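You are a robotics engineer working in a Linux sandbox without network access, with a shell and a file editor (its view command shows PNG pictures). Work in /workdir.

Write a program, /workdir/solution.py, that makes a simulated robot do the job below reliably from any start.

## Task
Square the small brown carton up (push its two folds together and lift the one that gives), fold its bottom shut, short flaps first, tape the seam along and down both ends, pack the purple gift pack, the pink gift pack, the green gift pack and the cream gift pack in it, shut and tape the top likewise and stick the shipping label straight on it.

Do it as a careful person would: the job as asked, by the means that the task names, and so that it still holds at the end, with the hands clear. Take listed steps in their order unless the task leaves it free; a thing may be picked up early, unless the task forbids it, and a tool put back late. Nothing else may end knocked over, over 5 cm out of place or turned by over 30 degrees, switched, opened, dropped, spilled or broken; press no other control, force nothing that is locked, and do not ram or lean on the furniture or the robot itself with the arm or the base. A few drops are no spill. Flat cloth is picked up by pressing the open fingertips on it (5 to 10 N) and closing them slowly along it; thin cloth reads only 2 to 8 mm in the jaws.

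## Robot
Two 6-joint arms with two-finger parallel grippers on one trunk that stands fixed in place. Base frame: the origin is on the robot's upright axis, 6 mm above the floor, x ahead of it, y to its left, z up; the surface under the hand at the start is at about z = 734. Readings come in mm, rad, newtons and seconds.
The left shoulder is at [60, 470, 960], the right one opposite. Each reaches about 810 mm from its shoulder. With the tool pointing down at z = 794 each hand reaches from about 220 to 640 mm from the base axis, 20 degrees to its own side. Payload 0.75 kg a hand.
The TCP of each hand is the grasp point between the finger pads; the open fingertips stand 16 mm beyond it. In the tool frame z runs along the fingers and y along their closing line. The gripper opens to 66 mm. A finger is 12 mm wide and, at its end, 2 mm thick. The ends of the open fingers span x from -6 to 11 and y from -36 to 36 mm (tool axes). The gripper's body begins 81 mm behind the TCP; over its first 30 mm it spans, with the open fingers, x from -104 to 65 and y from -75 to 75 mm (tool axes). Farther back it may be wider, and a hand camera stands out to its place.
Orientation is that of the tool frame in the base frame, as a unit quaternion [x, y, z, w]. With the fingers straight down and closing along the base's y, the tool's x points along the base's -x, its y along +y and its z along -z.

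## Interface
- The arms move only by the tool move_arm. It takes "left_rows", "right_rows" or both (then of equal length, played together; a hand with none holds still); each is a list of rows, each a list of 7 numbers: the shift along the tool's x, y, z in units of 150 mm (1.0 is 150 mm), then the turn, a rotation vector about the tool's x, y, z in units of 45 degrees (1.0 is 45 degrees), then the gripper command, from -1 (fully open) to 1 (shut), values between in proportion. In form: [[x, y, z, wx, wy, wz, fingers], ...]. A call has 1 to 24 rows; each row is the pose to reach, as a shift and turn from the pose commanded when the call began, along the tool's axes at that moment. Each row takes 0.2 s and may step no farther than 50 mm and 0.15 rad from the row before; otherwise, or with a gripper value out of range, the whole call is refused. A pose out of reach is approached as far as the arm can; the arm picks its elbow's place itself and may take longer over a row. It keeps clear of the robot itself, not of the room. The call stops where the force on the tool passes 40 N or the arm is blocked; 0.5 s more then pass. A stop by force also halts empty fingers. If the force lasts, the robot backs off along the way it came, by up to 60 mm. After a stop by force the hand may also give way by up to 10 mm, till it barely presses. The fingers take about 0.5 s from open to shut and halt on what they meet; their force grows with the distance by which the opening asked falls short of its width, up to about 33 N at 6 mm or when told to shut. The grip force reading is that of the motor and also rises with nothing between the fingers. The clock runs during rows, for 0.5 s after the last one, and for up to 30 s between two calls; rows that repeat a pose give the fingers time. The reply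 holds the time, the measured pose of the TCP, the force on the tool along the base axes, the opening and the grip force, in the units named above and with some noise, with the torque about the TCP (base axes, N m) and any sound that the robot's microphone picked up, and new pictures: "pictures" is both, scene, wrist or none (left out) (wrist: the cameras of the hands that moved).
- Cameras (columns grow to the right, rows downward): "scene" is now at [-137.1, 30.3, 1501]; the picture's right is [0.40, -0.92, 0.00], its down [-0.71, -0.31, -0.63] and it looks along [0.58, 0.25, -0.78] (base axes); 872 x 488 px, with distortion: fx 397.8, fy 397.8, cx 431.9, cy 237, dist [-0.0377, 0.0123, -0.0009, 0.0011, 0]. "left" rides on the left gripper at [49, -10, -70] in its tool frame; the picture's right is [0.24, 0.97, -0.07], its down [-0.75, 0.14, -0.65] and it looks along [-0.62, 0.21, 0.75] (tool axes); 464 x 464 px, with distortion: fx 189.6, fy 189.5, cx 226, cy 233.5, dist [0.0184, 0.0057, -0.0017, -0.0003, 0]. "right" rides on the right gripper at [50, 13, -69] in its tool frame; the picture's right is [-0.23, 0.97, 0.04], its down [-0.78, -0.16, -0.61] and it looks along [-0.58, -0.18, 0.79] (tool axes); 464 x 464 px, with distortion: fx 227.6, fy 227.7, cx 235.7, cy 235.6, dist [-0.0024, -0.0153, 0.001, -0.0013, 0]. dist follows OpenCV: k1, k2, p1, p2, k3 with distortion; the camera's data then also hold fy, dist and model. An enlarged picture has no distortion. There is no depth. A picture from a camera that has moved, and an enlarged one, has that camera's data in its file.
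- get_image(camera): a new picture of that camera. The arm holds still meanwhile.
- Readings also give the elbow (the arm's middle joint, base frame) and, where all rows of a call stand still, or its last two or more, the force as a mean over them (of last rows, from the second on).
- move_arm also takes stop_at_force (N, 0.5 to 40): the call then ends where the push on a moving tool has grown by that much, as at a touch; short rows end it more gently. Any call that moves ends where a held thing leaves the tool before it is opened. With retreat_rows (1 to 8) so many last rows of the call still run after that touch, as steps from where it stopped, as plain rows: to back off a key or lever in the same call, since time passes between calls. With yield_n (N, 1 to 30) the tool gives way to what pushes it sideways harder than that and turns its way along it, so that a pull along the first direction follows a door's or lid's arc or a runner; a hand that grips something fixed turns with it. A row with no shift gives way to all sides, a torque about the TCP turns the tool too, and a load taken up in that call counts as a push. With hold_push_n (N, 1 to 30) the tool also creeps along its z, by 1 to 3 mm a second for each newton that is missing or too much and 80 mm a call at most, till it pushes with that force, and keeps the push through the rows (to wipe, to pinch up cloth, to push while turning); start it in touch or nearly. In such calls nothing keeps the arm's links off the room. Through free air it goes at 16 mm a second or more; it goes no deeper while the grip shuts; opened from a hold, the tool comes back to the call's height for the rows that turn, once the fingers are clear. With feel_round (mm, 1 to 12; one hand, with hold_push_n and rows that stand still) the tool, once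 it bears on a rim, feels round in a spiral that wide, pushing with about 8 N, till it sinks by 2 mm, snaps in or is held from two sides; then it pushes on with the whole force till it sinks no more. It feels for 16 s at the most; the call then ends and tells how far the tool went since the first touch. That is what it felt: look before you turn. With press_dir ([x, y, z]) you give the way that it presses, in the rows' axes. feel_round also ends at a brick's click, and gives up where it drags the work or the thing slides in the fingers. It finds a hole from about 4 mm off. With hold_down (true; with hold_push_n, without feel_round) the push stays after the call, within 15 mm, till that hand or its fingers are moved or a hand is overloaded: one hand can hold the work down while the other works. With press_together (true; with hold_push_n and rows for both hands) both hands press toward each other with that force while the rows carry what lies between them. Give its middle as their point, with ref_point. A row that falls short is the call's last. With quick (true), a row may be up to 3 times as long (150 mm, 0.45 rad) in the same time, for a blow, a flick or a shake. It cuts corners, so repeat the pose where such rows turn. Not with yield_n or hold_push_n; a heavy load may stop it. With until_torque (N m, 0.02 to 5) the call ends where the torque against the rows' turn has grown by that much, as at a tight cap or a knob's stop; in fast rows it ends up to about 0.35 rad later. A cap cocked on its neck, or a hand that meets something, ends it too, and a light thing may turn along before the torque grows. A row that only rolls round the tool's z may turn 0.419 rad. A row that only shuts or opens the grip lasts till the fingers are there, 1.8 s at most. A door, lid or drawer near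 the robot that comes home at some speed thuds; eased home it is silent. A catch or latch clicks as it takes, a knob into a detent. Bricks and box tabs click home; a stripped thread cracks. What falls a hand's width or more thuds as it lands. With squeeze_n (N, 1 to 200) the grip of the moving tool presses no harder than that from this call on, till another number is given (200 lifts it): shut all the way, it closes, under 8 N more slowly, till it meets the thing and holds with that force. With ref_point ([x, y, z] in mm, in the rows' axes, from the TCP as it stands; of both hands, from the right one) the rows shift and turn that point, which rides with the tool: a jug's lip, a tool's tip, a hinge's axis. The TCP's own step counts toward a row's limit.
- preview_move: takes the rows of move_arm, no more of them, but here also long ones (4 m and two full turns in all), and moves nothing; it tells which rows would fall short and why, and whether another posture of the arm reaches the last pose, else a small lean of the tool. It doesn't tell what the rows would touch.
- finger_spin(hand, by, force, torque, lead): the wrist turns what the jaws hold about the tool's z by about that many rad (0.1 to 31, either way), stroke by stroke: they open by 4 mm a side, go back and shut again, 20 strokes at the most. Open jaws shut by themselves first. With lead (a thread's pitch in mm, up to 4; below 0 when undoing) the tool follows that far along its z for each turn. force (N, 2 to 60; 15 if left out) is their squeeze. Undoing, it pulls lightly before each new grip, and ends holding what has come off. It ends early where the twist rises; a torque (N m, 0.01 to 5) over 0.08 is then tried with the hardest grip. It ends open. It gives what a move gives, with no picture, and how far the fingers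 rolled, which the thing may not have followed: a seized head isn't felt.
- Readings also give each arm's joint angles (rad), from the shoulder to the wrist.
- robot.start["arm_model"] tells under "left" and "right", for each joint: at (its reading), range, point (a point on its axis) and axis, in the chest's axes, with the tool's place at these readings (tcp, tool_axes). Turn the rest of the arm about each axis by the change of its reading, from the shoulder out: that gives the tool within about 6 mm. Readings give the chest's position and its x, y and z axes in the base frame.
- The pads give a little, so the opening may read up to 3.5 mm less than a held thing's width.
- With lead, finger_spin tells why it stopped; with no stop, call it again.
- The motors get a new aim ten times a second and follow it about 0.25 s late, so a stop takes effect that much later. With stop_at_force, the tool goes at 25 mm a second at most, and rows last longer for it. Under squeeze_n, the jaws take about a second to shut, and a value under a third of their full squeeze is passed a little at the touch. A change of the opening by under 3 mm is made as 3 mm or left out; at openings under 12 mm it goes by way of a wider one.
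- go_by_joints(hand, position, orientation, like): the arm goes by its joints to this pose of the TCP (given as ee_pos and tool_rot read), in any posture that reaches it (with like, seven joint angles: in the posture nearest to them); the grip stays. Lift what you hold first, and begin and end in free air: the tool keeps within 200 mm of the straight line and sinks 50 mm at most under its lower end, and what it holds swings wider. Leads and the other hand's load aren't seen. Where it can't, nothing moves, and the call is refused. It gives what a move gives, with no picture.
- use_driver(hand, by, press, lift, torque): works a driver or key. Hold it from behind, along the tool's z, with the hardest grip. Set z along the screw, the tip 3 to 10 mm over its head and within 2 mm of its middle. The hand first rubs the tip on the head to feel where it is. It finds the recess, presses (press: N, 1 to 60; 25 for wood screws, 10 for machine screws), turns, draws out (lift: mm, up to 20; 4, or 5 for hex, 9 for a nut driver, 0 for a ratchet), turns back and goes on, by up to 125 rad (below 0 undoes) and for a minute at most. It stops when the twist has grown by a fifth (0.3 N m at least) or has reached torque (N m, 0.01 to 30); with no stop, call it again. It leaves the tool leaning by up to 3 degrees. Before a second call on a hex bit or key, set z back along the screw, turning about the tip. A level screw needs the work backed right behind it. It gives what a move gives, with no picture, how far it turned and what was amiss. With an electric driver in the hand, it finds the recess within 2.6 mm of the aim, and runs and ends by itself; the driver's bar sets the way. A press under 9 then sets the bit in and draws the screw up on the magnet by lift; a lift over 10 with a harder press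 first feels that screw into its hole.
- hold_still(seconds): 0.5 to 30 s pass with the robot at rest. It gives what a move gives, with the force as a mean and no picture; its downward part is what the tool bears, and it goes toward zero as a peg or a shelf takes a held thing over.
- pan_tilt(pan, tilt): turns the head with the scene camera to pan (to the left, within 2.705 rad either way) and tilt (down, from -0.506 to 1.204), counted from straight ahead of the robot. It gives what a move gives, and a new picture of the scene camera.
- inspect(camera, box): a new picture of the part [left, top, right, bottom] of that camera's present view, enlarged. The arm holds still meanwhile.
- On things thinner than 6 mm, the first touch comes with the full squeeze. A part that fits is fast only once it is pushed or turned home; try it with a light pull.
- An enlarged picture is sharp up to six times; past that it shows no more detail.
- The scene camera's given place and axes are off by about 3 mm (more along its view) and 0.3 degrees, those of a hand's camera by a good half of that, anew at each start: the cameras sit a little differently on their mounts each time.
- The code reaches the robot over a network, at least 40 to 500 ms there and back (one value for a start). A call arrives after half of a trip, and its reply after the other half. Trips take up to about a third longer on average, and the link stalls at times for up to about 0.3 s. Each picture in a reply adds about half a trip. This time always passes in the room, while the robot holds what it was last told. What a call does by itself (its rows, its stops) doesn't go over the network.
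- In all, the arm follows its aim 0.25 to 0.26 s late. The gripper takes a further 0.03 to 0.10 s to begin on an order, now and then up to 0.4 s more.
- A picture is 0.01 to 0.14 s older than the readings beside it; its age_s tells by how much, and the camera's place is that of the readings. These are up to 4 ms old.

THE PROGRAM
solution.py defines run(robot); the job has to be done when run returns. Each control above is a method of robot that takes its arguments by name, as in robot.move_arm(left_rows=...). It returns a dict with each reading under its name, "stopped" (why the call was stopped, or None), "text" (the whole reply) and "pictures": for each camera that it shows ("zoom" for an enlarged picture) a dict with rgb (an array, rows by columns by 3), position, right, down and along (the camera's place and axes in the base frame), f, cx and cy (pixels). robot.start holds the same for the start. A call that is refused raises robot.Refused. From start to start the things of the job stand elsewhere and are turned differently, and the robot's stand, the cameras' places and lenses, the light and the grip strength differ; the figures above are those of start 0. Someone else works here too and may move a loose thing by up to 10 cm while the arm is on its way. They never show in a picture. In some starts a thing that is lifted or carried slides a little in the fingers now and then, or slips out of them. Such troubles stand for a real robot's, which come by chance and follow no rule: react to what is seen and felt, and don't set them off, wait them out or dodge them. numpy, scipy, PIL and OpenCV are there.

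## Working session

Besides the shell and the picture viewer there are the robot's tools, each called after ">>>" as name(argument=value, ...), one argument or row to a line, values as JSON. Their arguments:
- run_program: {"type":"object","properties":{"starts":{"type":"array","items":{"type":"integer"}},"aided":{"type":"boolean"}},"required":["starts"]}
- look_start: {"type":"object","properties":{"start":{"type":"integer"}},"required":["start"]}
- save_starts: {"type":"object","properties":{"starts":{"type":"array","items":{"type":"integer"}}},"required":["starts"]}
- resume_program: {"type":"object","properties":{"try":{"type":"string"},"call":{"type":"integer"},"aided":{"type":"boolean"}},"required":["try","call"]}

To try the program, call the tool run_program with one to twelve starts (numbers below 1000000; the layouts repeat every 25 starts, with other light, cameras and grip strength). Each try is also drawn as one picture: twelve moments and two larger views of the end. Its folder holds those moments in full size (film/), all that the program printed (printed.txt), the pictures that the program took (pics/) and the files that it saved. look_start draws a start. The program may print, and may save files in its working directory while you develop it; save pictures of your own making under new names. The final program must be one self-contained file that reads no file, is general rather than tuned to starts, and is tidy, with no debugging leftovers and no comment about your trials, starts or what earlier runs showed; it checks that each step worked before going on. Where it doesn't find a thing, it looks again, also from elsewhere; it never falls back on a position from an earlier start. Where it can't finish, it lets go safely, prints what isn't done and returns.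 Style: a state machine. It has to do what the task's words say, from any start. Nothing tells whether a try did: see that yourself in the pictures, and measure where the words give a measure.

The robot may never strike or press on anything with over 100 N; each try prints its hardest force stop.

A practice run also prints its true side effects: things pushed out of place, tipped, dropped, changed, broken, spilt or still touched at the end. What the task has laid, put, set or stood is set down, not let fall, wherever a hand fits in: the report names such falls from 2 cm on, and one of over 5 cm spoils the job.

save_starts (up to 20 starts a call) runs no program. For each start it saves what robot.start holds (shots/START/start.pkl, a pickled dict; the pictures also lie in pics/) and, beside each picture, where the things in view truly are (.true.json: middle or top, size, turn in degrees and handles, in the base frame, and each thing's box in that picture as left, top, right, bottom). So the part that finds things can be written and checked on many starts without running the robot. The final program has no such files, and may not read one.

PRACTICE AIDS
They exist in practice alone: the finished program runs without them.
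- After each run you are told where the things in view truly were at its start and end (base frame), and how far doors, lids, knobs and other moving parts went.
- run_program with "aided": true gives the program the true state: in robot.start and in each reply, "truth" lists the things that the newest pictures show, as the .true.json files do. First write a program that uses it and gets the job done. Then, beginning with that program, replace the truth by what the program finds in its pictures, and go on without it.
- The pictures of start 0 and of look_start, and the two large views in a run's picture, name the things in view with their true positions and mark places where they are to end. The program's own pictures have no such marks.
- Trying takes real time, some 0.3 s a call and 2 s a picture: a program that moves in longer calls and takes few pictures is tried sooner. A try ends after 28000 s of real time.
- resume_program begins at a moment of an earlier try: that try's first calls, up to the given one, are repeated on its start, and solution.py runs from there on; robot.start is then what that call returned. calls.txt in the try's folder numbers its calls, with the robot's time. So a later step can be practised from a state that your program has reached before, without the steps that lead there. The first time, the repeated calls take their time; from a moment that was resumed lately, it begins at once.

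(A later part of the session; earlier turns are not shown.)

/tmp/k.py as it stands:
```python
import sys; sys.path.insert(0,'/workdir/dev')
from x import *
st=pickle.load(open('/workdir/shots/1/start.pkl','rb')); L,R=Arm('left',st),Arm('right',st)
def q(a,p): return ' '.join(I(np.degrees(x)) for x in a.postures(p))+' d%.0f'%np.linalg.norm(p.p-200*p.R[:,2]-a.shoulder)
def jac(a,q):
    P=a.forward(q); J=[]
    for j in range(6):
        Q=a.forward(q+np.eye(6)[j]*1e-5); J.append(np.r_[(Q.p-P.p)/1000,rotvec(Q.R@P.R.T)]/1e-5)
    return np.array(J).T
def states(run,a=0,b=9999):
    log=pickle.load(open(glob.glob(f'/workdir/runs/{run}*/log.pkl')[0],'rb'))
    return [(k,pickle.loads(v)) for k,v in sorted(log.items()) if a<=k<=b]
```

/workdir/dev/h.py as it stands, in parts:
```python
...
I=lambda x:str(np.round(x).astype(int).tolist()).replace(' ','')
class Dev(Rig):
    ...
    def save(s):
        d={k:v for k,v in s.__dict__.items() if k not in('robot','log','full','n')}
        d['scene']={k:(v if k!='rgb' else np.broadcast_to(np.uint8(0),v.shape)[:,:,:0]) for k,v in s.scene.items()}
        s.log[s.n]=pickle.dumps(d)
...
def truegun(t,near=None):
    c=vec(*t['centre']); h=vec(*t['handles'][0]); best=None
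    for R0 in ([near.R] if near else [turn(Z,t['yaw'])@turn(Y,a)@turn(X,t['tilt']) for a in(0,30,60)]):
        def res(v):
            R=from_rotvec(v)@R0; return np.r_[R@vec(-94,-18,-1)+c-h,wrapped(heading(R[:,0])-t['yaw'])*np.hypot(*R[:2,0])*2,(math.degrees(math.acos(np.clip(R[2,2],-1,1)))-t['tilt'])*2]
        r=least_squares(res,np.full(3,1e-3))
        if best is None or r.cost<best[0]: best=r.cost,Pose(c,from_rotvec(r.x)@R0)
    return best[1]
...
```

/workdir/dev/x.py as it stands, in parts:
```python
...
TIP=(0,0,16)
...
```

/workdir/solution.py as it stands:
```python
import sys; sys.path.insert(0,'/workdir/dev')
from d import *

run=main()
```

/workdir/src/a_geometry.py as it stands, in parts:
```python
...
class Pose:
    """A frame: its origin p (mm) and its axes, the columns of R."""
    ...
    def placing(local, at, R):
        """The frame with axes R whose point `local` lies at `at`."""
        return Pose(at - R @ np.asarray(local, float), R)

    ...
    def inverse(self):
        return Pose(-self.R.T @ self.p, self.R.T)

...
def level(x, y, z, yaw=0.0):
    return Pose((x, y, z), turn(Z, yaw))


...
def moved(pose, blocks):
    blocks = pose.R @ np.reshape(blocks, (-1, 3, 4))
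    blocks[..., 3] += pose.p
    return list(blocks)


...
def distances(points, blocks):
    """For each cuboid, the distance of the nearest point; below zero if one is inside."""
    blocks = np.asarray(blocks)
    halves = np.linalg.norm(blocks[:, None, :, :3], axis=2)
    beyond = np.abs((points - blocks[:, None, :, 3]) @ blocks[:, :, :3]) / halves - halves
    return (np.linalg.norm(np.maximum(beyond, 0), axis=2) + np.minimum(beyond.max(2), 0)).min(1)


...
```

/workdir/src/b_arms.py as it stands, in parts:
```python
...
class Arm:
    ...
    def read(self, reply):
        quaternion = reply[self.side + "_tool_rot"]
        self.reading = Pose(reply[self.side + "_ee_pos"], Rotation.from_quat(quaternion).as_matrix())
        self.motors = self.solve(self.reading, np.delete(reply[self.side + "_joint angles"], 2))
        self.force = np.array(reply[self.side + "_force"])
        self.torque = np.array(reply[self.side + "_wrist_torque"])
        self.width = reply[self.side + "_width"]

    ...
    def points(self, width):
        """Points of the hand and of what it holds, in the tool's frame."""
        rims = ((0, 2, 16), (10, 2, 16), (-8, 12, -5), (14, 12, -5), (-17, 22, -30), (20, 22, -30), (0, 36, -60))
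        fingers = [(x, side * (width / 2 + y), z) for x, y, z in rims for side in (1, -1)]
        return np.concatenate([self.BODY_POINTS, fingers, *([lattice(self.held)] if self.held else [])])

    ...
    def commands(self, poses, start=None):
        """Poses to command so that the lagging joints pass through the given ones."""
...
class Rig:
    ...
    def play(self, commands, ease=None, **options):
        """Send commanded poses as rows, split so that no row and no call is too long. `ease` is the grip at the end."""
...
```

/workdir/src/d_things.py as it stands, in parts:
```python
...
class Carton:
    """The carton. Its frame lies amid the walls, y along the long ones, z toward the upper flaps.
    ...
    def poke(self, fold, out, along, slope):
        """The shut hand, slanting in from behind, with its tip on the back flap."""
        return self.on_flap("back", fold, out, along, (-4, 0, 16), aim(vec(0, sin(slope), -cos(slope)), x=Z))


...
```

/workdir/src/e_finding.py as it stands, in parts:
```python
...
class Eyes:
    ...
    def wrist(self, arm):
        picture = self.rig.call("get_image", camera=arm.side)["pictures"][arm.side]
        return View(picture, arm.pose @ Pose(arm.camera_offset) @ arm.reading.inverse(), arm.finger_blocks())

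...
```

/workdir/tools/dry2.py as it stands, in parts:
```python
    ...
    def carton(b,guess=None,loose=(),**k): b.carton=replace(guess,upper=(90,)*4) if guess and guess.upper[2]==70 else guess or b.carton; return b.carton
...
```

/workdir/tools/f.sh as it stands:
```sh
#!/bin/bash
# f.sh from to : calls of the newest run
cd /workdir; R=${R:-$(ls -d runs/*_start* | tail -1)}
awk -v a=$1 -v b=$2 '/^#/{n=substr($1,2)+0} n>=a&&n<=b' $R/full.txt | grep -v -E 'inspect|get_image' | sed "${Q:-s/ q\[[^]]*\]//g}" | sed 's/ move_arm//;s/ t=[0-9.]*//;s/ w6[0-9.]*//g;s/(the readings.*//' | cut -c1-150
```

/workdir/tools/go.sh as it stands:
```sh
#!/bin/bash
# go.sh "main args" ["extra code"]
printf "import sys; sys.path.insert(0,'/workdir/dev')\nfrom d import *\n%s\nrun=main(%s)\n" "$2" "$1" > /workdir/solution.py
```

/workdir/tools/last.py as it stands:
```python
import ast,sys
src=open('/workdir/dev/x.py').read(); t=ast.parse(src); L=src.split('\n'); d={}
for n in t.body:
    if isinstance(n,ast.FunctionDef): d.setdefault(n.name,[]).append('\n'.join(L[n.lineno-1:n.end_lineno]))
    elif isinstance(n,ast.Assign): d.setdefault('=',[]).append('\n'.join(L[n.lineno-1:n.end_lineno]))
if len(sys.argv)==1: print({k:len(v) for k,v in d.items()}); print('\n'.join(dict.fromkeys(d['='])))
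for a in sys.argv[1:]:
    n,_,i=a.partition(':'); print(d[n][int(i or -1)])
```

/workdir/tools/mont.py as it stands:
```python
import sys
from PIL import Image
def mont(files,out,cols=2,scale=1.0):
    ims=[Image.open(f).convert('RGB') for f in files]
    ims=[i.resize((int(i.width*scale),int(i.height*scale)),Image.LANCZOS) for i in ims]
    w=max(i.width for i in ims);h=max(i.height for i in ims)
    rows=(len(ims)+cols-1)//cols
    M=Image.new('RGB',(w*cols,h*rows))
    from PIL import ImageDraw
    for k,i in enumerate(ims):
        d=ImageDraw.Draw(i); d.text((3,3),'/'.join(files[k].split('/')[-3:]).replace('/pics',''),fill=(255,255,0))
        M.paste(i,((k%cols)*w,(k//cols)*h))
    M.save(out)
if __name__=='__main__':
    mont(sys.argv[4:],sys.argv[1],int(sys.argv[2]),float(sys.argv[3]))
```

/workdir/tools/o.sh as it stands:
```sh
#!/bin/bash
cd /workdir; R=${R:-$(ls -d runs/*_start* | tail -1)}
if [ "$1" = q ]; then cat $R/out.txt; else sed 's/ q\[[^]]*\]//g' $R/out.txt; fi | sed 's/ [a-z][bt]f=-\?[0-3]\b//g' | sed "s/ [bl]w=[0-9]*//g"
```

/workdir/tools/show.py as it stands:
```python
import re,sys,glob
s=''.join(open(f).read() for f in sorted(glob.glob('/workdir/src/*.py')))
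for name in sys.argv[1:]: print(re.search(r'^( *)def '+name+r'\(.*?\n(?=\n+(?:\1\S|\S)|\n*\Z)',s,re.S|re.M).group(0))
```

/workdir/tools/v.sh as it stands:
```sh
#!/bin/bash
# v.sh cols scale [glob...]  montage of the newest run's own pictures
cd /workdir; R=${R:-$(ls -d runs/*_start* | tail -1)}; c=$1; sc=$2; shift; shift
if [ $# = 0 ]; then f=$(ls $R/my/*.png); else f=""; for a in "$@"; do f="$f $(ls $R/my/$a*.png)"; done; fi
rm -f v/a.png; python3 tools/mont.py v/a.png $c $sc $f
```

```bash
cd /workdir && R=runs/092_start0 tools/f.sh 61 82 | cut -c1-100; R=runs/092_start1 tools/f.sh 61 80 | cut -c1-100 | awk 'NR%2'; R=runs/092_start1 tools/f.sh 146 173 | cut -c1-100;  R=runs/092_start1 tools/f.sh 241 247 | cut -c1-100; R=runs/092_start1 tools/v.sh 2 0.8 299 302
```

```text
#61 L190 l p[372,273,747] F[-2,0,0] w0.0
   !! ["stopped in row 11 (left hand): the force on the tool changed by as much as was asked; the co
#62 L190 r p[339,-173,750] F[-1,1,3] w0.0
   !! ["stopped in row 12 (right hand): the force on the tool changed by as much as was asked; the c
#63 L193 l p[373,272,747] F[-1,1,4] w0.0
#64 L194 r p[342,-172,759] F[5,3,-6] w0.0
#65 L198 r p[341,-172,759] F[2,1,-4] w0.0
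#66 L198 r p[338,-168,759] F[1,0,-3] w0.0
#67 L198 r p[338,-166,760] F[-2,-2,-1] w0.0
#68 L198 r p[340,-163,762] F[-2,-4,1] w0.0
#69 L198 r p[341,-159,764] F[-3,-4,2] w0.0
#70 L198 r p[342,-155,763] F[-3,-5,4] w0.0
#71 L198 r p[342,-152,760] F[-4,-3,3] w0.0
#72 L198 r p[341,-150,759] F[-4,-4,3] w0.0
#73 L198 r p[342,-146,759] F[-4,-4,3] w0.0
#74 L198 r p[342,-143,759] F[-4,-3,2] w0.0
#75 L198 r p[341,-139,758] F[-3,-5,2] w0.0
#76 L198 r p[342,-136,758] F[-4,-6,5] w0.0
#77 L198 r p[341,-133,758] F[-5,-5,3] w0.0
#78 L198 r p[342,-130,758] F[-4,-5,6] w0.0
#79 L198 r p[343,-128,758] F[-3,-5,5] w0.0
#80 L198 r p[342,-124,758] F[-4,-5,5] w0.0
#81 L198 r p[343,-122,759] F[-5,-6,6] w0.0
#82 L198 r p[343,-119,759] F[-5,-8,6] w0.0
#61 L190 r p[378,-223,747] F[-2,0,5] w0.0
#62 L193 l p[391,222,752] F[-1,0,2] w0.0
#64 L198 r p[381,-222,755] F[5,3,-3] w0.0
#66 L198 r p[377,-216,755] F[1,0,-2] w0.0
#68 L198 r p[378,-211,757] F[-2,-1,0] w0.0
#70 L198 r p[380,-205,759] F[-3,-2,2] w0.0
#72 L198 r p[379,-198,758] F[-3,-3,4] w0.0
#74 L198 r p[379,-192,755] F[-4,-4,3] w0.0
#76 L198 r p[378,-186,755] F[-5,-4,3] w0.0
#78 L198 r p[379,-179,755] F[-3,-4,4] w0.0
#80 L198 r p[378,-173,755] F[-3,-4,2] w0.0
#146 L188 l p[386,225,773] F[-2,0,2] w0.0 r p[386,-225,775] F[3,-1,2] w0.0
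#147 L190 l p[387,224,752] F[-3,1,3] w0.0
   !! ["stopped in row 12 (left hand): the force on the tool changed by as much as was asked; the co
#148 L190 r p[390,-222,747] F[-1,-1,8] w0.0
   !! ["stopped in row 14 (right hand): the force on the tool changed by as much as was asked; the c
#149 L193 l p[388,223,752] F[-1,1,3] w0.0
#150 L194 r p[394,-222,753] F[3,2,-1] w0.0
#151 L198 r p[393,-221,753] F[0,0,0] w0.0
#152 L198 r p[390,-217,753] F[1,1,-1] w0.0
#153 L198 r p[388,-215,753] F[-4,-3,1] w0.0
#154 L198 r p[390,-214,754] F[-3,-3,1] w0.0
#155 L198 r p[390,-210,756] F[-3,-4,2] w0.0
#156 L198 r p[391,-206,756] F[-4,-3,3] w0.0
#157 L198 r p[391,-204,755] F[-4,-4,3] w0.0
#158 L198 r p[391,-202,754] F[-4,-5,3] w0.0
#159 L198 r p[392,-200,754] F[-4,-6,4] w0.0
#160 L198 r p[391,-199,752] F[-5,-8,5] w0.0
#161 L198 r p[392,-199,752] F[-5,-11,5] w0.0
#162 L198 r p[393,-198,752] F[-6,-13,7] w0.0
#163 L202 r p[388,-197,757] F[-1,-14,-4] w0.0
#164 L207 r p[394,-195,771] F[-1,-19,-2] w0.0
#165 L207 r p[398,-190,796] F[0,-11,-4] w0.0
#166 L207 r p[399,-182,820] F[-1,-14,-1] w0.0
#167 L207 r p[401,-170,841] F[-3,-18,5] w0.0
#168 L207 r p[403,-162,852] F[-4,-22,10] w0.0
#169 L207 r p[399,-135,882] F[1,-7,3] w0.0
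#170 L207 r p[398,-116,896] F[-5,-11,8] w0.0
#171 L207 r p[398,-98,905] F[-4,-8,5] w0.0
#172 L207 r p[398,-75,914] F[-3,-8,7] w0.0
#173 L210 r p[393,-232,909] F[0,0,-5] w0.0
#242 L434 r p[393,-461,921] F[0,0,3] w50.0
#243 L434 r p[410,-458,845] F[1,0,3] w50.0
#245 L437 r p[410,-460,776] F[4,0,-1] w50.0
   !! ['stopped in row 7 (right hand): the force on the tool passed its limit at 40 N 
#246 L48 r p[410,-460,776] F[2,0,-2]
#247 L50 r p[408,-460,858] F[0,-1,-4]
```

View /workdir/v/a.png

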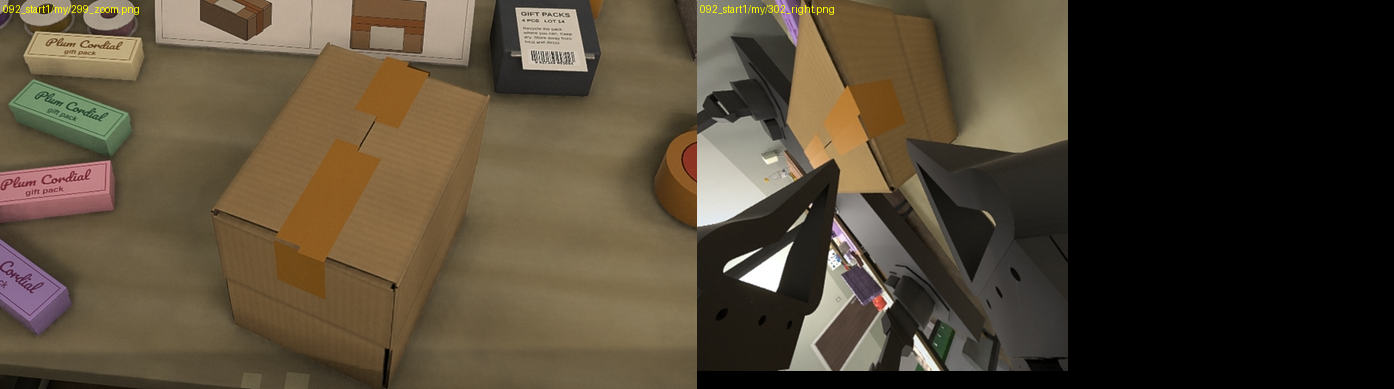

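```bash
cd /workdir && R=runs/092_start1 tools/f.sh 263 290 | cut -c1-130; R=runs/092_start4 tools/f.sh 173 202 | cut -c1-130; python3 tools/show.py poke; grep -n "class Gun" -A22 src/d_things.py; R=runs/092_start4 tools/v.sh 2 0.8 210 360
```

```text
#263 L473 r p[352,-276,1127] F[-3,0,-7] w21.8
#265 L473 r p[455,-222,1152] F[-6,-3,-6] w21.8
#267 L473 r p[557,-119,1059] F[0,1,-2] w21.8
#268 L473 r p[515,-102,1104] F[3,-1,-7] w21.8
   !! ['heard: rip, rip']
#269 L473 r p[436,-62,1110] F[8,5,-4] w21.8
#270 L473 r p[362,-27,1080] F[5,5,-2] w21.8
   !! ['heard: rip']
#271 L473 r p[335,-13,1080] F[6,5,-3] w21.8
   !! ['heard: rip']
#272 L487 l p[430,29,944] F[1,0,2] w0.0
#273 L488 l p[430,29,936] F[-1,1,3] w0.0
#274 L488 l p[430,27,935] F[0,0,5] w0.0
#275 L488 l p[432,26,935] F[-5,4,12] w0.0
#276 L488 l p[433,25,935] F[-4,3,15] w0.0
#277 L488 l p[434,24,935] F[-4,3,15] w0.0
#278 L473 r p[254,26,1070] F[0,-6,0] w21.8
   !! ['heard: rip, snap, rip']
#279 L473 r p[172,67,1067] F[1,-7,1] w21.8
   !! ['heard: rip, rip, rip, rip']
#280 L473 r p[141,81,1050] F[0,1,0] w21.8
   !! ['heard: rip']
#281 L473 r p[166,68,1011] F[-4,2,1] w23.3
   !! ['heard: rip, snap, rip, snap, rip']
#282 L473 r p[176,62,1024] F[-6,10,-6] w23.3
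   !! ['heard: snap']
#283 L473 r p[134,82,1086] F[1,0,-8] w23.3
#284 L473 r p[191,-147,1170] F[0,6,-2] w22.6
#285 L473 r p[196,-169,1174] F[0,7,-2] w22.6
#286 L500 r p[515,-390,1128] F[-6,-1,-4] w21.8
#287 L502 r p[480,-441,941] F[-7,0,-5] w21.8
#288 L502 r p[406,-463,896] F[-6,1,-5] w21.8
#289 L503 r p[411,-462,777] F[2,0,0] w21.8
#290 L505 r p[411,-462,777] F[-2,-1,2] w49.6
#173 L473 r p[351,-272,1132] F[2,1,-7] w21.8
#175 L473 r p[428,-174,1104] F[2,1,-7] w21.8
#176 L473 r p[437,-203,1114] F[1,0,-8] w21.8
#177 L473 r p[459,-210,1158] F[-2,-1,-8] w21.8
#179 L473 r p[560,-110,1069] F[2,0,-2] w21.8
#180 L473 r p[518,-94,1117] F[4,-1,-6] w22.0
   !! ['heard: rip, rip']
#181 L473 r p[438,-50,1120] F[7,5,-5] w21.8
#182 L473 r p[362,-13,1090] F[5,5,-3] w21.8
   !! ['heard: rip, rip']
#183 L473 r p[336,0,1090] F[4,4,-2] w21.8
   !! ['heard: rip']
#184 L487 l p[431,32,944] F[2,-1,2] w0.0
#185 L488 l p[432,31,943] F[1,0,6] w0.0
#186 L488 l p[433,30,942] F[2,-1,9] w0.0
#187 L488 l p[433,29,942] F[2,-1,12] w0.0
#188 L488 l p[433,28,942] F[4,-2,15] w0.0
#189 L488 l p[434,28,942] F[-1,0,16] w0.0
#190 L473 r p[255,38,1080] F[0,-4,1] w21.8
   !! ['heard: rip']
#191 L473 r p[172,80,1078] F[1,-7,1] w21.8
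   !! ['heard: snap, rip, rip, rip, rip']
#192 L473 r p[142,95,1063] F[0,1,-2] w21.8
#193 L473 r p[171,81,1024] F[-2,3,-1] w22.0
#194 L473 r p[184,75,1032] F[-4,8,-8] w22.2
   !! ['heard: snap']
#195 L473 r p[136,98,1102] F[0,1,-8] w22.2
#196 L473 r p[195,-137,1182] F[3,5,-2] w21.8
#197 L473 r p[199,-159,1183] F[2,5,-2] w21.8
#198 L500 r p[517,-391,1124] F[-6,0,-3] w21.8
#199 L502 r p[384,-393,911] F[-5,-2,-5] w22.0
#200 L502 r p[345,-396,903] F[-3,0,-2] w21.8
#201 L503 r p[349,-396,784] F[1,-1,2] w21.8
#202 L505 r p[348,-396,782] F[-2,-2,2] w49.7
    def poke(self, fold, out, along, slope):
        """The shut hand, slanting in from behind, with its tip on the back flap."""
        return self.on_flap("back", fold, out, along, (-4, 0, 16), aim(vec(0, sin(slope), -cos(slope)), x=Z))

94:class Gun:
95-    """The tape gun's shape. Its frame lies amid the roll: x away from the handle, z up as it lies."""
96-
97-    HEIGHT = 29.0
98-    ROLLER = vec(105.5, -60.5, 0)
99-    SHAPE = [box((-189, -61), (-40, -18), (-15, 13)), *loop(circle((0, 0, 24), 54.0, 28)),
100-             *loop(circle((0, 0, 24), 37.7, 24)), *loop(circle(ROLLER + 25 * Z, 12.5, 8))]
101-    BULK = [box((-190, -60), (-41, -17), (-16, 16)), box((40, 105), (-60, -20), (-29, 26)), box((93, 118), (-73, -48), (-29, 26)),
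102-            *(block(level(0, 0, 0, yaw), (108, 45, 58)) for yaw in (0, 45, 90, 135))]
103-    GRIP = Pose.placing((2, 0, 16), (-75, -29, -12), aim(X * sin(2) - Z * cos(2), y=-Y))
104-    RED = np.array([*circle((0, 0, 24), 24, 8), *[(x, -29, 15) for x in range(-180, -75, 14)]])
105-
106-
107-class Label:
108-    """The label on its feeder. Its frame lies amid the label, x along it and into the feeder."""
109-
110-    HEIGHT, LENGTH, WIDTH = 75.0, 114.0, 76.0
111-    EDGE = loop(CORNERS[[0, 2, 6, 4], :3] * (LENGTH / 2, WIDTH / 2, 0))
112-    FEEDER = box((-24, 82), (-58.5, 58.5), (-HEIGHT, -1))
113-    WHITE = np.array([(x, y, 0) for x in (-45, -15, 15, 45) for y in (-30, 0, 30)])
114-    DARK = np.array([*[(x, y, 0) for x in (-5, 25, 55) for y in (-48, 48)], (70, -30, 0), (70, 0, 0), (70, 30, 0)])
115-
```

View /workdir/v/a.png

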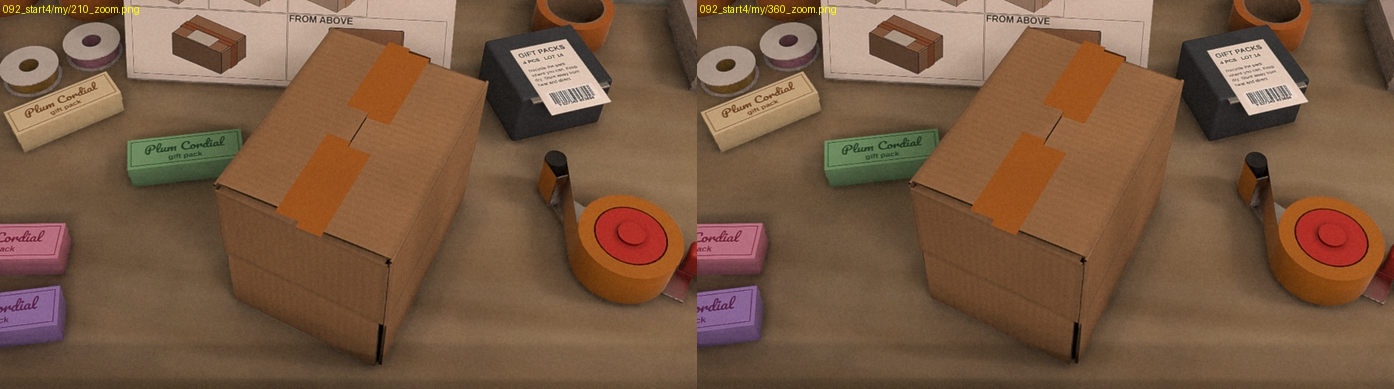

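```bash
cd /workdir && cat tools/k.py | head -20; python3 tools/last.py tape 2>&1 | head -50; sed -n 1,93p src/d_things.py
```

```text
import sys; sys.path.insert(0,'/workdir/dev')
from h import *
st=pickle.load(open('/workdir/shots/1/start.pkl','rb')); L,R=Arm('left',st),Arm('right',st)
def q(a,p): return ' '.join(I(np.degrees(x)) for x in a.postures(p))+' d%.0f'%np.linalg.norm(p.p-200*p.R[:,2]-a.shoulder)
def jac(a,q):
    P=a.forward(q); J=[]
    for j in range(6):
        Q=a.forward(q+np.eye(6)[j]*1e-5); J.append(np.r_[(Q.p-P.p)/1000,rotvec(Q.R@P.R.T)]/1e-5)
    return np.array(J).T
def states(run,a=0,b=9999):
    log=pickle.load(open(glob.glob(f'/workdir/runs/{run}*/log.pkl')[0],'rb'))
    return [(k,pickle.loads(v)) for k,v in sorted(log.items()) if a<=k<=b]
def tape(s,xf=110,xn=-120,a0=88,a1=44):
    L,R=s.left,s.right; F,th=s.m['F']; S=seam(s); s.heard=[]
    assert gmove(s,[(165,-60,10,a0),(162,0,-30,a0),(160,0,-52,a0)],mm=12)
    assert gmove(s,[(xf,0,-52,a0)],mm=4); gshow(s)
    assert gmove(s,[(xf,0,-10,a0)],mm=4); gshow(s)
    assert gmove(s,[(112,0,8,a0-6),(106,0,8,60),(98,0,2,45),(45,0,0,45)],mm=4,rad=.04); gshow(s)
    assert 'rip' in s.heard or type(s.robot).__name__=='Fake'
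    PL=lambda r,h:lpush(F,L,90,r,0,65,0,-1).shifted(Z*h)
    s.move({L:[L.pose.shifted(Z*15),PL(36,15),PL(36,-3)]},mm=8); press(s,L)
    assert gmove(s,[(0,0,0,40),(-125,0,0,40)],mm=5); gshow(s)
    assert gmove(s,[(-156,0,0,a1),(-156,0,-12,a1)],mm=4); gshow(s)
    assert gmove(s,[(xn,0,-12,a1)],mm=4); gshow(s)
    assert gmove(s,[(xn,0,-52,a1)],mm=4); gshow(s); s.show('',R)
    assert gmove(s,[(-180,0,-45,a1),(-215,0,10,a1)],mm=6); gshow(s)

# ---------------------------------------------------------------- the things' shapes

@dataclass(frozen=True, eq=False)
class Carton:
    """The carton. Its frame lies amid the walls, y along the long ones, z toward the upper flaps.

    `corner` is the angle between the walls; `upper` tells how far each flap of SIDES is folded in."""

    frame: Pose
    corner: float = 90.0
    upper: tuple = (0.0, 0.0, 0.0, 0.0)
    lower: float = 0.0

    LONG, SHORT, CARD, FLAP, SLOT, LID = 240.0, 170.0, 3.5, 86.0, 6.0, 52.3
    SIDES = {"left": 47.0, "right": 47.0, "front": 50.5, "back": 50.5}

    @staticmethod
    def lying(base, corner):
        """The carton as it lies on its front wall; `base` is on the table under that wall's middle."""
        middle = vec(sin(corner), -cos(corner), 0) * Carton.SHORT / 2 + X * Carton.CARD
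        return Carton(base @ Pose(R=aim(-X, y=Y)) @ Pose(middle), corner)

    @property
    def seam(self):
        """The frame amid the shut lid, x along the seam."""
        return self.frame @ level(0, 0, self.LID, -90)

    def folded(self, folds):
        return replace(self, upper=tuple(folds.get(index, fold) for index, fold in enumerate(self.upper)))

    def hinge(self, side):
        """The frame of an upper flap's crease: x along it, y inward, z up."""
        across = vec(sin(self.corner), -cos(self.corner), 0)
        sign = 1 if side in ("right", "front") else -1
        if side in ("left", "right"):
            middle, inward = -sign * Y * self.LONG / 2, sign * vec(-across[1], across[0], 0)
        else:
            middle, inward = -sign * across * self.SHORT / 2, sign * X
        axes = np.column_stack([(inward[1], -inward[0], 0), inward, Z])
        return self.frame @ Pose(middle - inward * self.CARD / 2 + Z * self.SIDES[side], axes)

    def blocks(self):
        """Four upper flaps, four walls and four lower flaps, each in the order of SIDES."""
        uppers, walls, lowers = [], [], []
        for (side, height), fold in zip(self.SIDES.items(), self.upper):
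            crease = self.hinge(side)
            width = self.SHORT if side in ("left", "right") else self.LONG
            size, out = (width - self.SLOT, self.CARD, self.FLAP), Pose(Z * self.FLAP / 2)
            uppers.append(block(crease @ Pose(R=turn(X, -fold)) @ out, size))
            walls.append(block(crease @ Pose(-Z * height), (width, self.CARD, 2 * height)))
            lowers.append(block(crease @ Pose(-2 * Z * height, turn(X, 180 + self.lower)) @ out, size))
        return uppers + walls + lowers

    def on_flap(self, side, fold, out, along, tip, axes):
        """The hand with its point `tip` on a flap's outside, `out` mm from the crease; `axes` are in the crease's frame."""
        spot = (along, self.CARD / 2 + out * sin(fold) - self.CARD * cos(fold), out * cos(fold) + self.CARD * sin(fold))
        return self.hinge(side) @ Pose.placing(tip, spot, axes)

    def pinch(self, side, along, out, facing, lean=0.0, fold=0.0):
        """The hand with a flap between its fingers."""
        axes = aim(X * sin(lean) - Z * cos(lean), x=X * facing)
        return self.hinge(side) @ Pose(R=turn(X, -fold)) @ Pose.placing((0, 0, 16), (along, 0, out), axes)

    def pad(self, side, fold, out, along, facing, tilt, lean, width=4.0):
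        """The hand with the pad of its outer finger on a flap."""
        axes = turn(X, -tilt) @ aim(X * sin(lean) - Z * cos(lean), x=X * facing)
        return self.on_flap(side, fold, out, along, (0, facing * width / 2, 16), axes)

    def fork(self, side, fold, out, along, facing, slope=None, swing=0.0):
        """The open hand with one finger on a flap; with no slope given, the other backs the wall under it."""
        if slope is None:
            slope = min(75.0, math.degrees(math.acos((out * sin(fold) - self.CARD * cos(fold) + 7.5) / 67)))
        axes = aim(vec(0, sin(slope), -cos(slope)), x=X * facing) @ turn(Y, swing)
        return self.on_flap(side, fold, out, along, (2, -34 * facing, 16), axes)

    def poke(self, fold, out, along, slope):
        """The shut hand, slanting in from behind, with its tip on the back flap."""
        return self.on_flap("back", fold, out, along, (-4, 0, 16), aim(vec(0, sin(slope), -cos(slope)), x=Z))


class Pack:
    """A gift pack. Its frame lies amid its top, x along it. The tones are counted from white."""

    SIZE = vec(138, 47.5, 35)
    TONES = {"purple": (-0.3, 0.23, -0.34), "pink": (-0.22, 0.48, -0.04),
             "green": (-0.35, -0.48, 0.02), "cream": (-0.12, 0.07, 0.17)}

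    @staticmethod
    def shape(size):
        return [block(Pose(-Z * size[2] / 2), size)]
```

```bash
cd /workdir && cat > /tmp/a.py <<'E'
exec(open('/workdir/tools/k.py').read())
c=Carton(level(395,-25,872,65)); S=c.seam
def gun(x,sl,y=0): return S@Pose.placing(Gun.ROLLER,(x,y,12),aim(-Y,x=X*cos(sl)-Z*sin(sl)))
P=L.points(0)
for name,pose,xs in (('seam',c.poke(90,100,30,65),(110,96,70,43)),('aside',c.poke(90,36,0,65),(43,20,0,-20,-50,-80)),('aside2',c.poke(90,30,0,55),(43,20,0,-20,-50))):
    print(name,I(S.inverse()@(pose@TIP)),end=' ')
    for x in xs:
        g=gun(x,45 if x>20 else 40); bl=[*moved(g,Gun.BULK),*moved(g@Gun.GRIP,R.BODY)]
        d=distances(pose@P,bl); j=d.argmin(); k=np.argmin([distances((pose@p)[None],[bl[j]])[0] for p in P])
        print(x,':',round(d.min()),j,I(P[k]),end=' | ')
    print()
E
python3 /tmp/a.py; R=runs/092_start1 tools/f.sh 335 351 | cut -c1-100; ls runs/080*/my runs/081*/my | head -40
```

```text
seam [-30,-18,7] 110 : 31 5 [64,-24,-67] | 96 : 18 4 [64,-24,-67] | 70 : 2 5 [64,-24,-67] | 43 : 2 5 [64,-24,-67] | 
aside [0,46,7] 43 : 27 2 [10,-2,16] | 20 : 14 2 [10,-2,16] | 0 : 14 1 [10,2,16] | -20 : 14 2 [10,2,16] | -50 : 34 2 [10,2,16] | -80 : 55 1 [14,12,-5] | 
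aside2 [0,52,7] 43 : 29 2 [10,-2,16] | 20 : 18 2 [10,-2,16] | 0 : 18 2 [10,2,16] | -20 : 18 2 [10,2,16] | -50 : 35 2 [10,2,16] | 
#335 L473 r p[511,-92,1109] F[4,-2,-7] w21.8
   !! ['heard: rip, rip']
#336 L473 r p[428,-51,1111] F[6,4,-4] w21.8
#337 L473 r p[354,-16,1083] F[6,5,-4] w21.8
   !! ['heard: rip, rip']
#338 L473 r p[326,-4,1081] F[5,5,-1] w21.8
   !! ['heard: rip']
#339 L487 l p[421,35,945] F[2,-1,2] w0.0
#340 L488 l p[420,35,936] F[0,0,2] w0.0
#341 L488 l p[421,34,935] F[2,0,6] w0.0
#342 L488 l p[421,33,935] F[0,0,10] w0.0
#343 L488 l p[423,32,935] F[-1,2,13] w0.0
#344 L488 l p[423,31,935] F[-2,2,15] w0.0
#345 L473 r p[244,33,1072] F[-1,-6,-1] w21.8
#346 L473 r p[161,71,1068] F[2,-6,1] w21.8
   !! ['heard: snap, rip, rip, rip, rip']
#347 L473 r p[127,87,1051] F[0,1,-1] w21.8
#348 L473 r p[155,73,1013] F[-5,2,-1] w22.2
   !! ['heard: rip, rip']
#349 L473 r p[169,67,1022] F[-4,9,-7] w22.2
   !! ['heard: snap']
#350 L473 r p[123,87,1088] F[-1,1,-9] w22.2
#351 L473 r p[186,-142,1172] F[0,6,-3] w22.2
runs/080_start1/my:
279_zoom.json
279_zoom.png
281_zoom.json
281_zoom.png
285_zoom.json
285_zoom.png
293_zoom.json
293_zoom.png
294_scene.json
294_scene.png
302_zoom.json
302_zoom.png
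304_zoom.json
304_zoom.png
305_right.json
305_right.png
308_zoom.json
308_zoom.png
310_zoom.json
310_zoom.png
314_zoom.json
314_zoom.png
323_zoom.json
323_zoom.png
325_zoom.json
325_zoom.png
327_zoom.json
327_zoom.png
329_zoom.json
329_zoom.png
331_zoom.json
331_zoom.png
334_zoom.json
334_zoom.png
341_zoom.json
341_zoom.png
343_zoom.json
343_zoom.png
345_right.json
```

```bash
cd /workdir && R=runs/080_start1 tools/v.sh 2 0.7 323 343; grep -n "heard" runs/080_start1/full.txt | head -20; grep -B1 "heard" runs/080_start1/full.txt | cut -c1-150 | head -40; python3 tools/last.py gmove; python3 tools/last.py seam
```

```text
36:   !! ['heard: rip']
39:   !! ['heard: rip']
42:   !! ['heard: rip']
44:   !! ['heard: rip']
46:   !! ['heard: rip']
55:   !! ['heard: rip, rip']
57:   !! ['heard: rip, rip']
64:   !! ['heard: snap']
#307 t=571.4 move_arm r p[497,-52,972] e[-36,11,-11] F[11,1,-8] w22.6 q[34,31,102,-42,-50,25]
   !! ['heard: rip']
--
#309 t=574.8 move_arm r p[494,-50,1010] e[6,-5,3] F[4,-2,-10] w22.6 q[34,26,101,-46,-45,30]
   !! ['heard: rip']
--
#311 t=580.9 move_arm r p[422,-15,1029] e[-62,28,-25] F[6,5,-3] w21.8 q[45,20,109,-31,-42,-1]
   !! ['heard: rip']
#312 t=586.4 move_arm r p[345,20,999] e[-70,35,-56] F[5,6,-2] w21.8 q[57,21,116,-10,-47,-39]
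   !! ['heard: rip']
#313 t=589.2 move_arm r p[311,35,999] e[-30,15,-19] F[4,4,0] w21.8 q[63,21,117,-2,-48,-45]
   !! ['heard: rip']
--
#321 t=606.0 move_arm r p[210,81,990] e[-96,45,-27] F[0,-6,3] w21.8 q[80,23,114,22,-50,-65]
   !! ['heard: rip, rip']
#322 t=609.8 move_arm r p[143,111,989] e[-63,28,-7] F[0,-6,4] w21.8 q[90,27,108,35,-51,-75]
   !! ['heard: rip, rip']
--
#328 t=619.2 move_arm r p[152,104,935] e[-6,3,-73] F[-4,1,0] w21.8 q[89,33,110,29,-55,-60]
   !! ['heard: snap']
def gmove(s,pts,**k): S=seam(s); return s.move({s.right:[S@gunat(vec(*p[:3]),p[3])@s.m['H'] for p in pts]},carrying=True,**k)
def seam(s):
    F,th=s.m['F']; return F@Pose(Z*52.3,turn(Z,-90))
```

View /workdir/v/a.png

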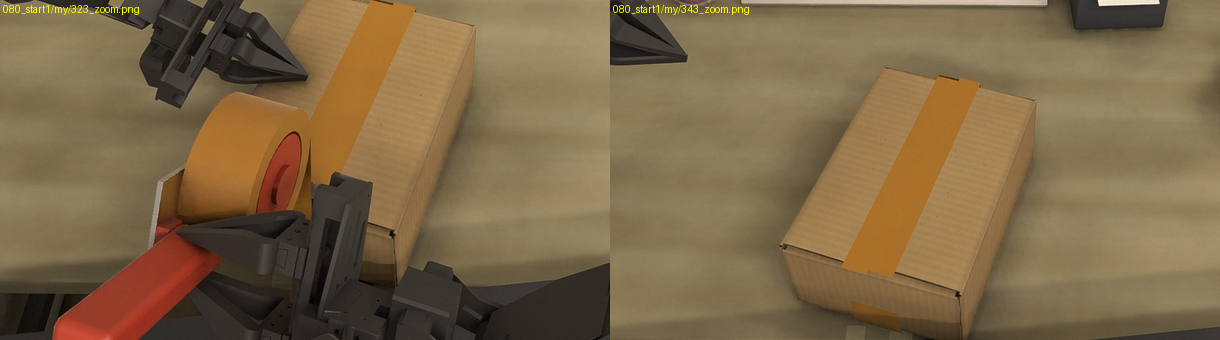

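```bash
cd /workdir && grep -n "def truegun" -A16 dev/h.py; python3 tools/last.py gshow; grep -n "^@" runs/092_start4/out.txt | cut -c1-40 | sed -n 8,24p | tr '\n' ' '
```

```text
77:def truegun(t,near=None):
78-    c=vec(*t['centre']); h=vec(*t['handles'][0]); best=None
79-    for R0 in ([near.R] if near else [turn(Z,t['yaw'])@turn(Y,a)@turn(X,t['tilt']) for a in(0,30,60)]):
80-        def res(v):
81-            R=from_rotvec(v)@R0; return np.r_[R@vec(-94,-18,-1)+c-h,wrapped(heading(R[:,0])-t['yaw'])*np.hypot(*R[:2,0])*2,(math.degrees(math.acos(np.clip(R[2,2],-1,1)))-t['tilt'])*2]
82-        r=least_squares(res,np.full(3,1e-3))
83-        if best is None or r.cost<best[0]: best=r.cost,Pose(c,from_rotvec(r.x)@R0)
84-    return best[1]
85-def loadpic(p):
86-    d=json.load(open(p[:-4]+'.json')); d['rgb']=np.array(Image.open(p).convert('RGB')); return d
87-def pview(p,arm=None):
88-    c=loadpic(p); v=View(c)
89-    if arm is not None:
90-        A=c['arms'][arm.side]; v.frame=arm.forward(np.array(A['q']))@Pose(A['p'],A['R']).inverse()@v.frame
91-    return v,c['rgb']
92-def rect(v,rgb,F,a,b,sc=2):
93-    u,w=np.meshgrid(np.arange(*a,1/sc),np.arange(*b,1/sc)); return v.at(v.pixels(F@np.stack([u,w,0*u],-1)),rgb).copy()
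def gshow(s,tag='',pic=True):
    S=seam(s); K=S.inverse()@s.right.pose@s.m['H'].inverse(); r=S.R.T; al=lambda K:math.degrees(math.atan2(-K.R[2,0],K.R[0,0]))
    o=f'#{s.n} {tag} roller{I(K@ROLLER)} al {al(K):.0f} FR{I(r@s.right.force)} e{I(r@(s.right.reading.p-s.right.command.p))} w{s.right.width} FL{I(r@s.left.force)}'
    if pic:
        s.snap((S@K@ROLLER)*.7+S.p*.3,150,'none'); T=S.inverse()@truegun(s.T['red tape gun'],S@K); c=s.T['small brown carton']
        o+=f' TRUE{I(T@ROLLER)} al {al(T):.0f} c{I(np.degrees(T.R[[0,2],2]))} box{I(S.inverse()@vec(*c["centre"])+vec(0,87,52.3))}'
    print(o)
9:@97 stand_carton F6 0s 10:@104 check_standing F4 2s #106C0.65th 11:@106 square_carton F15 1s #111C0.72th 12:@116 fold_bottom_short_flaps F13 0s 13:@121 check_bottom_short_flaps F13 0s  14:@124 turn_carton F13 0s #125C0.75 #13 15:@133 fold_bottom_long_flaps F12 1s #1 16:@146 hold_lid F16 0s #159C0.64[90,90, 17:@159 take_gun F17 1s #161g0.79 #162S0 18:@172 straighten_gun F17 0s #174H0.87[ 19:@178 lay_tape F16 0s 20:@197 put_gun_back F16 1s #208g0.78 #2 22:@209 check_tape F6 0s #210C0.51[90,95 23:@212 fold_bottom_long_flaps F13 3s #2 25:@226 hold_lid F16 2s #239C0.50[90,91, 27:@244 check_tape F5 0s #245C0.52[89,88 28:@247 fold_bottom_long_flaps F13 4s #2 
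```

```bash
cd /workdir && cat > dev/e2.py <<'E'
from d import *
def trace(job,n=3,keep=lambda r:True):
    rig,R=job.rig,job.right; tap=rig.robot; play=Rig.play
    def p(self,commands,**k):
        if R not in commands or getattr(job.state,'__name__','')!='lay_tape': return play(self,commands,**k)
        cs=commands[R]; S=job.bench.carton.seam; al=lambda K:math.degrees(math.atan2(-K.R[2,0],K.R[0,0]))
        for i in range(0,len(cs),n):
            h0=len(rig.heard); play(self,{R:cs[i:i+n]},**k); K=S.inverse()@R.pose@job.gun_grip.inverse()
            if not keep(K@Gun.ROLLER): continue
            tap.pics=False; job.eyes.wrist(R); tap.pics=True; T=S.inverse()@truegun(tap.T['red tape gun'],S@K); c=tap.T['small brown carton']
            print(f'{tap.n}{I(K@Gun.ROLLER)}{al(K):.0f} T{I(T@(Gun.ROLLER+(37,10,0)))}{al(T):.0f} c{I(np.degrees(T.R[[0,2],2]))} F{I(S.R.T@R.force)}',R.width if R.width>21.9 else '',rig.heard[h0:][7:])
        return False
    Rig.play=p
E
tools/go.sh "resume=('092_start4',178),until='put_gun_back',hook=lambda j:trace(j,3,lambda r:-160<r[0]<140 and abs(r[1])<20)" "from e2 import trace"
```

```text
(no output)
```

>>> resume_program(
  try="092_start4",
  call=178,
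  aided=true,
)

```text
start 4: the program ran to its end; ended at 428 s after 140 calls; force stops 0; side effects: order carton back bottom is still touched; order gun is still touched; picture: runs/093_start4/film.png
truly, at the start (base frame, mm): small brown carton middle [349.0, 58.0, 746.0], turned -74.0 degrees; purple gift pack middle [294.0, 342.0, 760.0], turned -81.0 degrees; small brown carton inside top [306.0, 46.0, 833.0], turned -74.0 degrees; pink gift pack middle [384.0, 307.0, 760.0], turned -93.0 degrees; green gift pack middle [513.0, 172.0, 760.0], turned -79.0 degrees; cream gift pack middle [592.0, 333.0, 760.0], turned -57.0 degrees; shipping label middle [596.0, -272.0, 819.0], turned -73.0 degrees; small brown carton front bottom flap middle [259.0, 32.0, 746.0], turned to 0.0 degrees (shut 90.0, open 0.0); small brown carton left bottom flap middle [253.0, 67.0, 753.0], turned to 0.0 degrees (shut 90.0, open 0.0); small brown carton back bottom flap middle [306.0, -131.0, 756.0], turned to 0.0 degrees (shut 90.0, open 0.0); small brown carton left wall middle [339.0, 92.0, 753.0], turned to 2.0 degrees (shut 90.0, open 0.0); small brown carton back wall middle [396.0, -105.0, 756.0], turned to 178.0 degrees (shut 90.0, open 0.0); small brown carton front top flap middle [439.0, 84.0, 746.0], turned to 0.0 degrees (shut 90.0, open 0.0); small brown carton left top flap middle [425.0, 117.0, 753.0], turned to 0.0 degrees (shut 90.0, open 0.0); small brown carton back top flap middle [486.0, -79.0, 756.0], turned to 0.0 degrees (shut 90.0, open 0.0); red tape gun middle [354.0, -353.0, 773.0], turned 61.0 degrees
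truly, at the end (base frame, mm): small brown carton middle [359.0, -101.0, 881.0], turned -26.0 degrees; purple gift pack middle [294.0, 342.0, 760.0], turned -81.0 degrees; small brown carton inside top [397.0, -23.0, 925.0], turned -26.0 degrees; pink gift pack middle [382.0, 357.0, 760.0], turned -89.0 degrees; green gift pack middle [515.0, 173.0, 760.0], turned -81.0 degrees; cream gift pack middle [592.0, 333.0, 760.0], turned -57.0 degrees; shipping label middle [596.0, -272.0, 819.0], turned -73.0 degrees; small brown carton back bottom flap middle [422.0, 14.0, 931.0], turned to 90.2 degrees (shut 90.0, open 0.0); small brown carton back wall middle [441.0, 52.0, 881.0], turned to 92.3 degrees (shut 90.0, open 0.0); red tape gun middle [230.0, -169.0, 1148.0], turned -25.0 degrees; small brown carton front bottom flap middle [378.0, -62.0, 931.0], turned to 90.2 degrees (shut 90.0, open 0.0); small brown carton left bottom flap middle [329.0, 9.0, 927.0], turned to 90.0 degrees (shut 90.0, open 0.0); small brown carton left wall middle [291.0, 30.0, 881.0], turned to 87.7 degrees (shut 90.0, open 0.0); small brown carton back top flap middle [441.0, 51.0, 787.0], turned to 1.9 degrees (shut 90.0, open 0.0); small brown carton left top flap middle [291.0, 30.0, 791.0], turned to 0.0 degrees (shut 90.0, open 0.0); small brown carton front top flap middle [360.0, -100.0, 787.0], turned to 0.9 degrees (shut 90.0, open 0.0)
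truly, parts that move: small brown carton front bottom flap turns from 90 (shut) to 0 (open) degrees: 0 at the start, -5.3 to 90.3 on the way, 90.2 at the end; small brown carton left bottom flap turns from 90 (shut) to 0 (open) degrees: 0 at the start, -0.7 to 162.4 on the way, 90 at the end; small brown carton back bottom flap turns from 90 (shut) to 0 (open) degrees: 0 at the start, -5.3 to 90.2 on the way, 90.2 at the end; small brown carton left wall turns from 90 (shut) to 0 (open) degrees: 2 at the start, 2 to 103.3 on the way, 87.7 at the end; small brown carton back wall turns from 90 (shut) to 0 (open) degrees: 178 at the start, 76.7 to 178 on the way, 92.3 at the end; small brown carton front top flap turns from 90 (shut) to 0 (open) degrees: 0 at the start, 0 to 2.6 on the way, 0.9 at the end; small brown carton left top flap turns from 90 (shut) to 0 (open) degrees: 0 at the start, 0 to 0 on the way, 0 at the end; small brown carton back top flap turns from 90 (shut) to 0 (open) degrees: 0 at the start, -0.1 to 2.9 on the way, 1.9 at the end
```

```bash
cd /workdir && tools/o.sh
```

```text
187[136,1,-48]88 T[136,-2,-41]88 c[5,-1] F[7,7,-7]  
189[133,0,-48]86 T[138,-2,-42]86 c[3,-1] F[8,7,-7]  
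191[128,-2,-48]85 T[137,-3,-43]84 c[2,-1] F[9,8,-7]  rip
193[125,-3,-44]85 T[137,-3,-39]82 c[2,-1] F[5,0,-8] 22.0 rip
195[125,-4,-31]85 T[138,-3,-26]81 c[1,-1] F[6,1,-9] 22.0 
197[125,-3,-20]85 T[137,-3,-15]82 c[2,-1] F[5,1,-8] 22.0 rip
199[121,-1,-2]86 T[131,-5,3]83 c[5,-1] F[3,-1,-6] 22.0 
201[109,1,7]84 T[113,-1,12]84 c[2,-1] F[5,7,-4]  
203[107,1,10]83 T[110,-1,16]82 c[3,-1] F[4,6,-5]  
205[105,2,10]80 T[110,1,15]79 c[1,-1] F[5,8,-5]  
207[103,1,7]77 T[106,0,12]77 c[2,-1] F[4,8,-6]  
209[103,1,7]74 T[106,1,13]73 c[1,-1] F[5,7,-6]  
211[102,1,7]70 T[107,2,12]70 c[1,-1] F[5,7,-4]  
213[103,1,7]67 T[106,1,12]67 c[1,-1] F[4,7,-4]  
215[100,2,8]64 T[106,1,13]63 c[0,-1] F[4,7,-5]  
217[98,1,7]61 T[102,0,12]61 c[2,0] F[4,7,-4]  
219[100,2,7]57 T[103,2,12]57 c[1,-1] F[3,7,-2]  
221[99,4,7]54 T[102,2,11]54 c[1,-1] F[2,5,-2]  
223[99,4,6]50 T[103,3,11]50 c[1,-1] F[3,5,0]  rip
225[98,4,7]47 T[102,3,11]47 c[1,-1] F[2,5,0]  
227[97,4,6]44 T[101,2,11]44 c[0,-1] F[1,3,1]  
229[86,2,7]44 T[90,1,11]44 c[0,-1] F[2,6,-3]  
231[75,3,7]44 T[79,1,11]44 c[0,-1] F[2,7,-2]  
233[63,3,7]44 T[66,2,11]44 c[1,-1] F[3,7,-3]  
235[53,2,7]44 T[58,1,12]43 c[0,-1] F[2,7,-2]  
237[46,3,7]44 T[49,1,10]44 c[0,-1] F[2,6,-2]  rip
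245[37,3,7]43 T[40,1,11]43 c[1,-1] F[1,5,-2]  
247[28,3,7]42 T[33,0,12]41 c[1,-1] F[1,5,1]  rip
249[17,4,7]41 T[21,2,12]41 c[0,-2] F[1,2,1]  
251[8,3,7]41 T[13,2,12]40 c[0,-2] F[1,0,1]  
253[0,5,7]40 T[5,3,11]39 c[0,-2] F[1,0,2]  
255[-10,4,7]39 T[-7,3,10]39 c[0,-2] F[1,-1,-1]  
257[-21,4,8]39 T[-17,2,11]39 c[0,-2] F[1,-1,1]  rip
259[-32,3,8]39 T[-28,0,11]38 c[1,-1] F[3,-4,1]  
261[-43,3,7]38 T[-40,-1,10]38 c[1,-1] F[2,-5,1]  rip
263[-56,3,7]38 T[-52,0,10]38 c[1,-1] F[3,-6,1]  rip
265[-66,5,8]38 T[-61,2,12]38 c[0,-2] F[2,-5,2]  
267[-78,5,8]38 T[-74,2,11]38 c[0,-2] F[3,-6,0]  rip
269[-88,4,8]38 T[-83,0,12]38 c[0,-1] F[2,-6,1]  rip
271[-100,4,7]38 T[-96,1,10]38 c[1,-1] F[4,-5,2]  
273[-112,4,8]38 T[-107,1,11]38 c[0,-1] F[3,-5,0]  rip
275[-122,3,8]37 T[-117,-1,11]37 c[0,-1] F[3,-5,-1]  
277[-135,1,-1]39 T[-131,-3,2]39 c[0,0] F[3,-6,-3]  
279[-147,1,-3]39 T[-143,-2,-1]39 c[0,0] F[4,-5,-3]  
281[-159,2,-3]39 T[-154,-2,-1]39 c[0,0] F[3,-6,-3]  
283[-158,3,-10]39 T[-155,-1,-8]39 c[0,0] F[0,0,-1]  
285[-146,0,-11]39 T[-142,-4,-9]39 c[-1,0] F[-4,6,-8]  
287[-138,2,-12]39 T[-135,-2,-11]40 c[0,0] F[-5,6,-8]  
289[-135,2,-13]40 T[-134,-1,-14]42 c[1,0] F[-7,7,-6]  
291[-131,2,-21]41 T[-135,0,-26]44 c[0,-1] F[-5,1,0] 22.0 
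293[-129,3,-32]41 T[-135,0,-38]44 c[0,-1] F[-4,2,0] 22.2 
295[-130,2,-45]41 T[-135,-1,-50]44 c[1,0] F[-3,1,1] 22.2 
297[-129,1,-53]40 T[-135,-2,-58]44 c[0,0] F[-4,1,-1] 22.2 
299[-129,1,-54]44 T[-135,-2,-60]48 c[1,0] F[-6,6,-8] 22.2 
301[-129,2,-54]46 T[-137,-2,-59]50 c[0,0] F[-5,5,-8] 22.2 snap
303[-140,1,-48]45 T[-146,-4,-53]49 c[0,0] F[2,-5,-4] 22.2 
305[-157,1,-45]46 T[-162,-4,-49]49 c[-1,0] F[4,-6,-4] 22.2 
@178 lay_tape F17 1s
@318 END ['shut and tape its bottom']
```

```bash
cd /workdir && ls runs/093_start4 runs/093_start4/film | head -30; python3 - <<'E'
from PIL import Image
im=Image.open('/workdir/runs/093_start4/film.png'); print(im.size)
w,h=im.size
im.crop((0,int(h*.55),w,h)).resize((1200,int(1200*h*.45/w))).save('/workdir/v/a.png')
E
```

```text
runs/093_start4:
calls.txt
film
film.png
full.txt
job.pkl
my
out.txt
pics
printed.txt
solution.py

runs/093_start4/film:
00_0s.png
01_26s.png
02_51s.png
03_77s.png
04_101s.png
05_122s.png
06_157s.png
07_188s.png
08_238s.png
09_298s.png
10_353s.png
11_428s.png
(1280, 1000)
```

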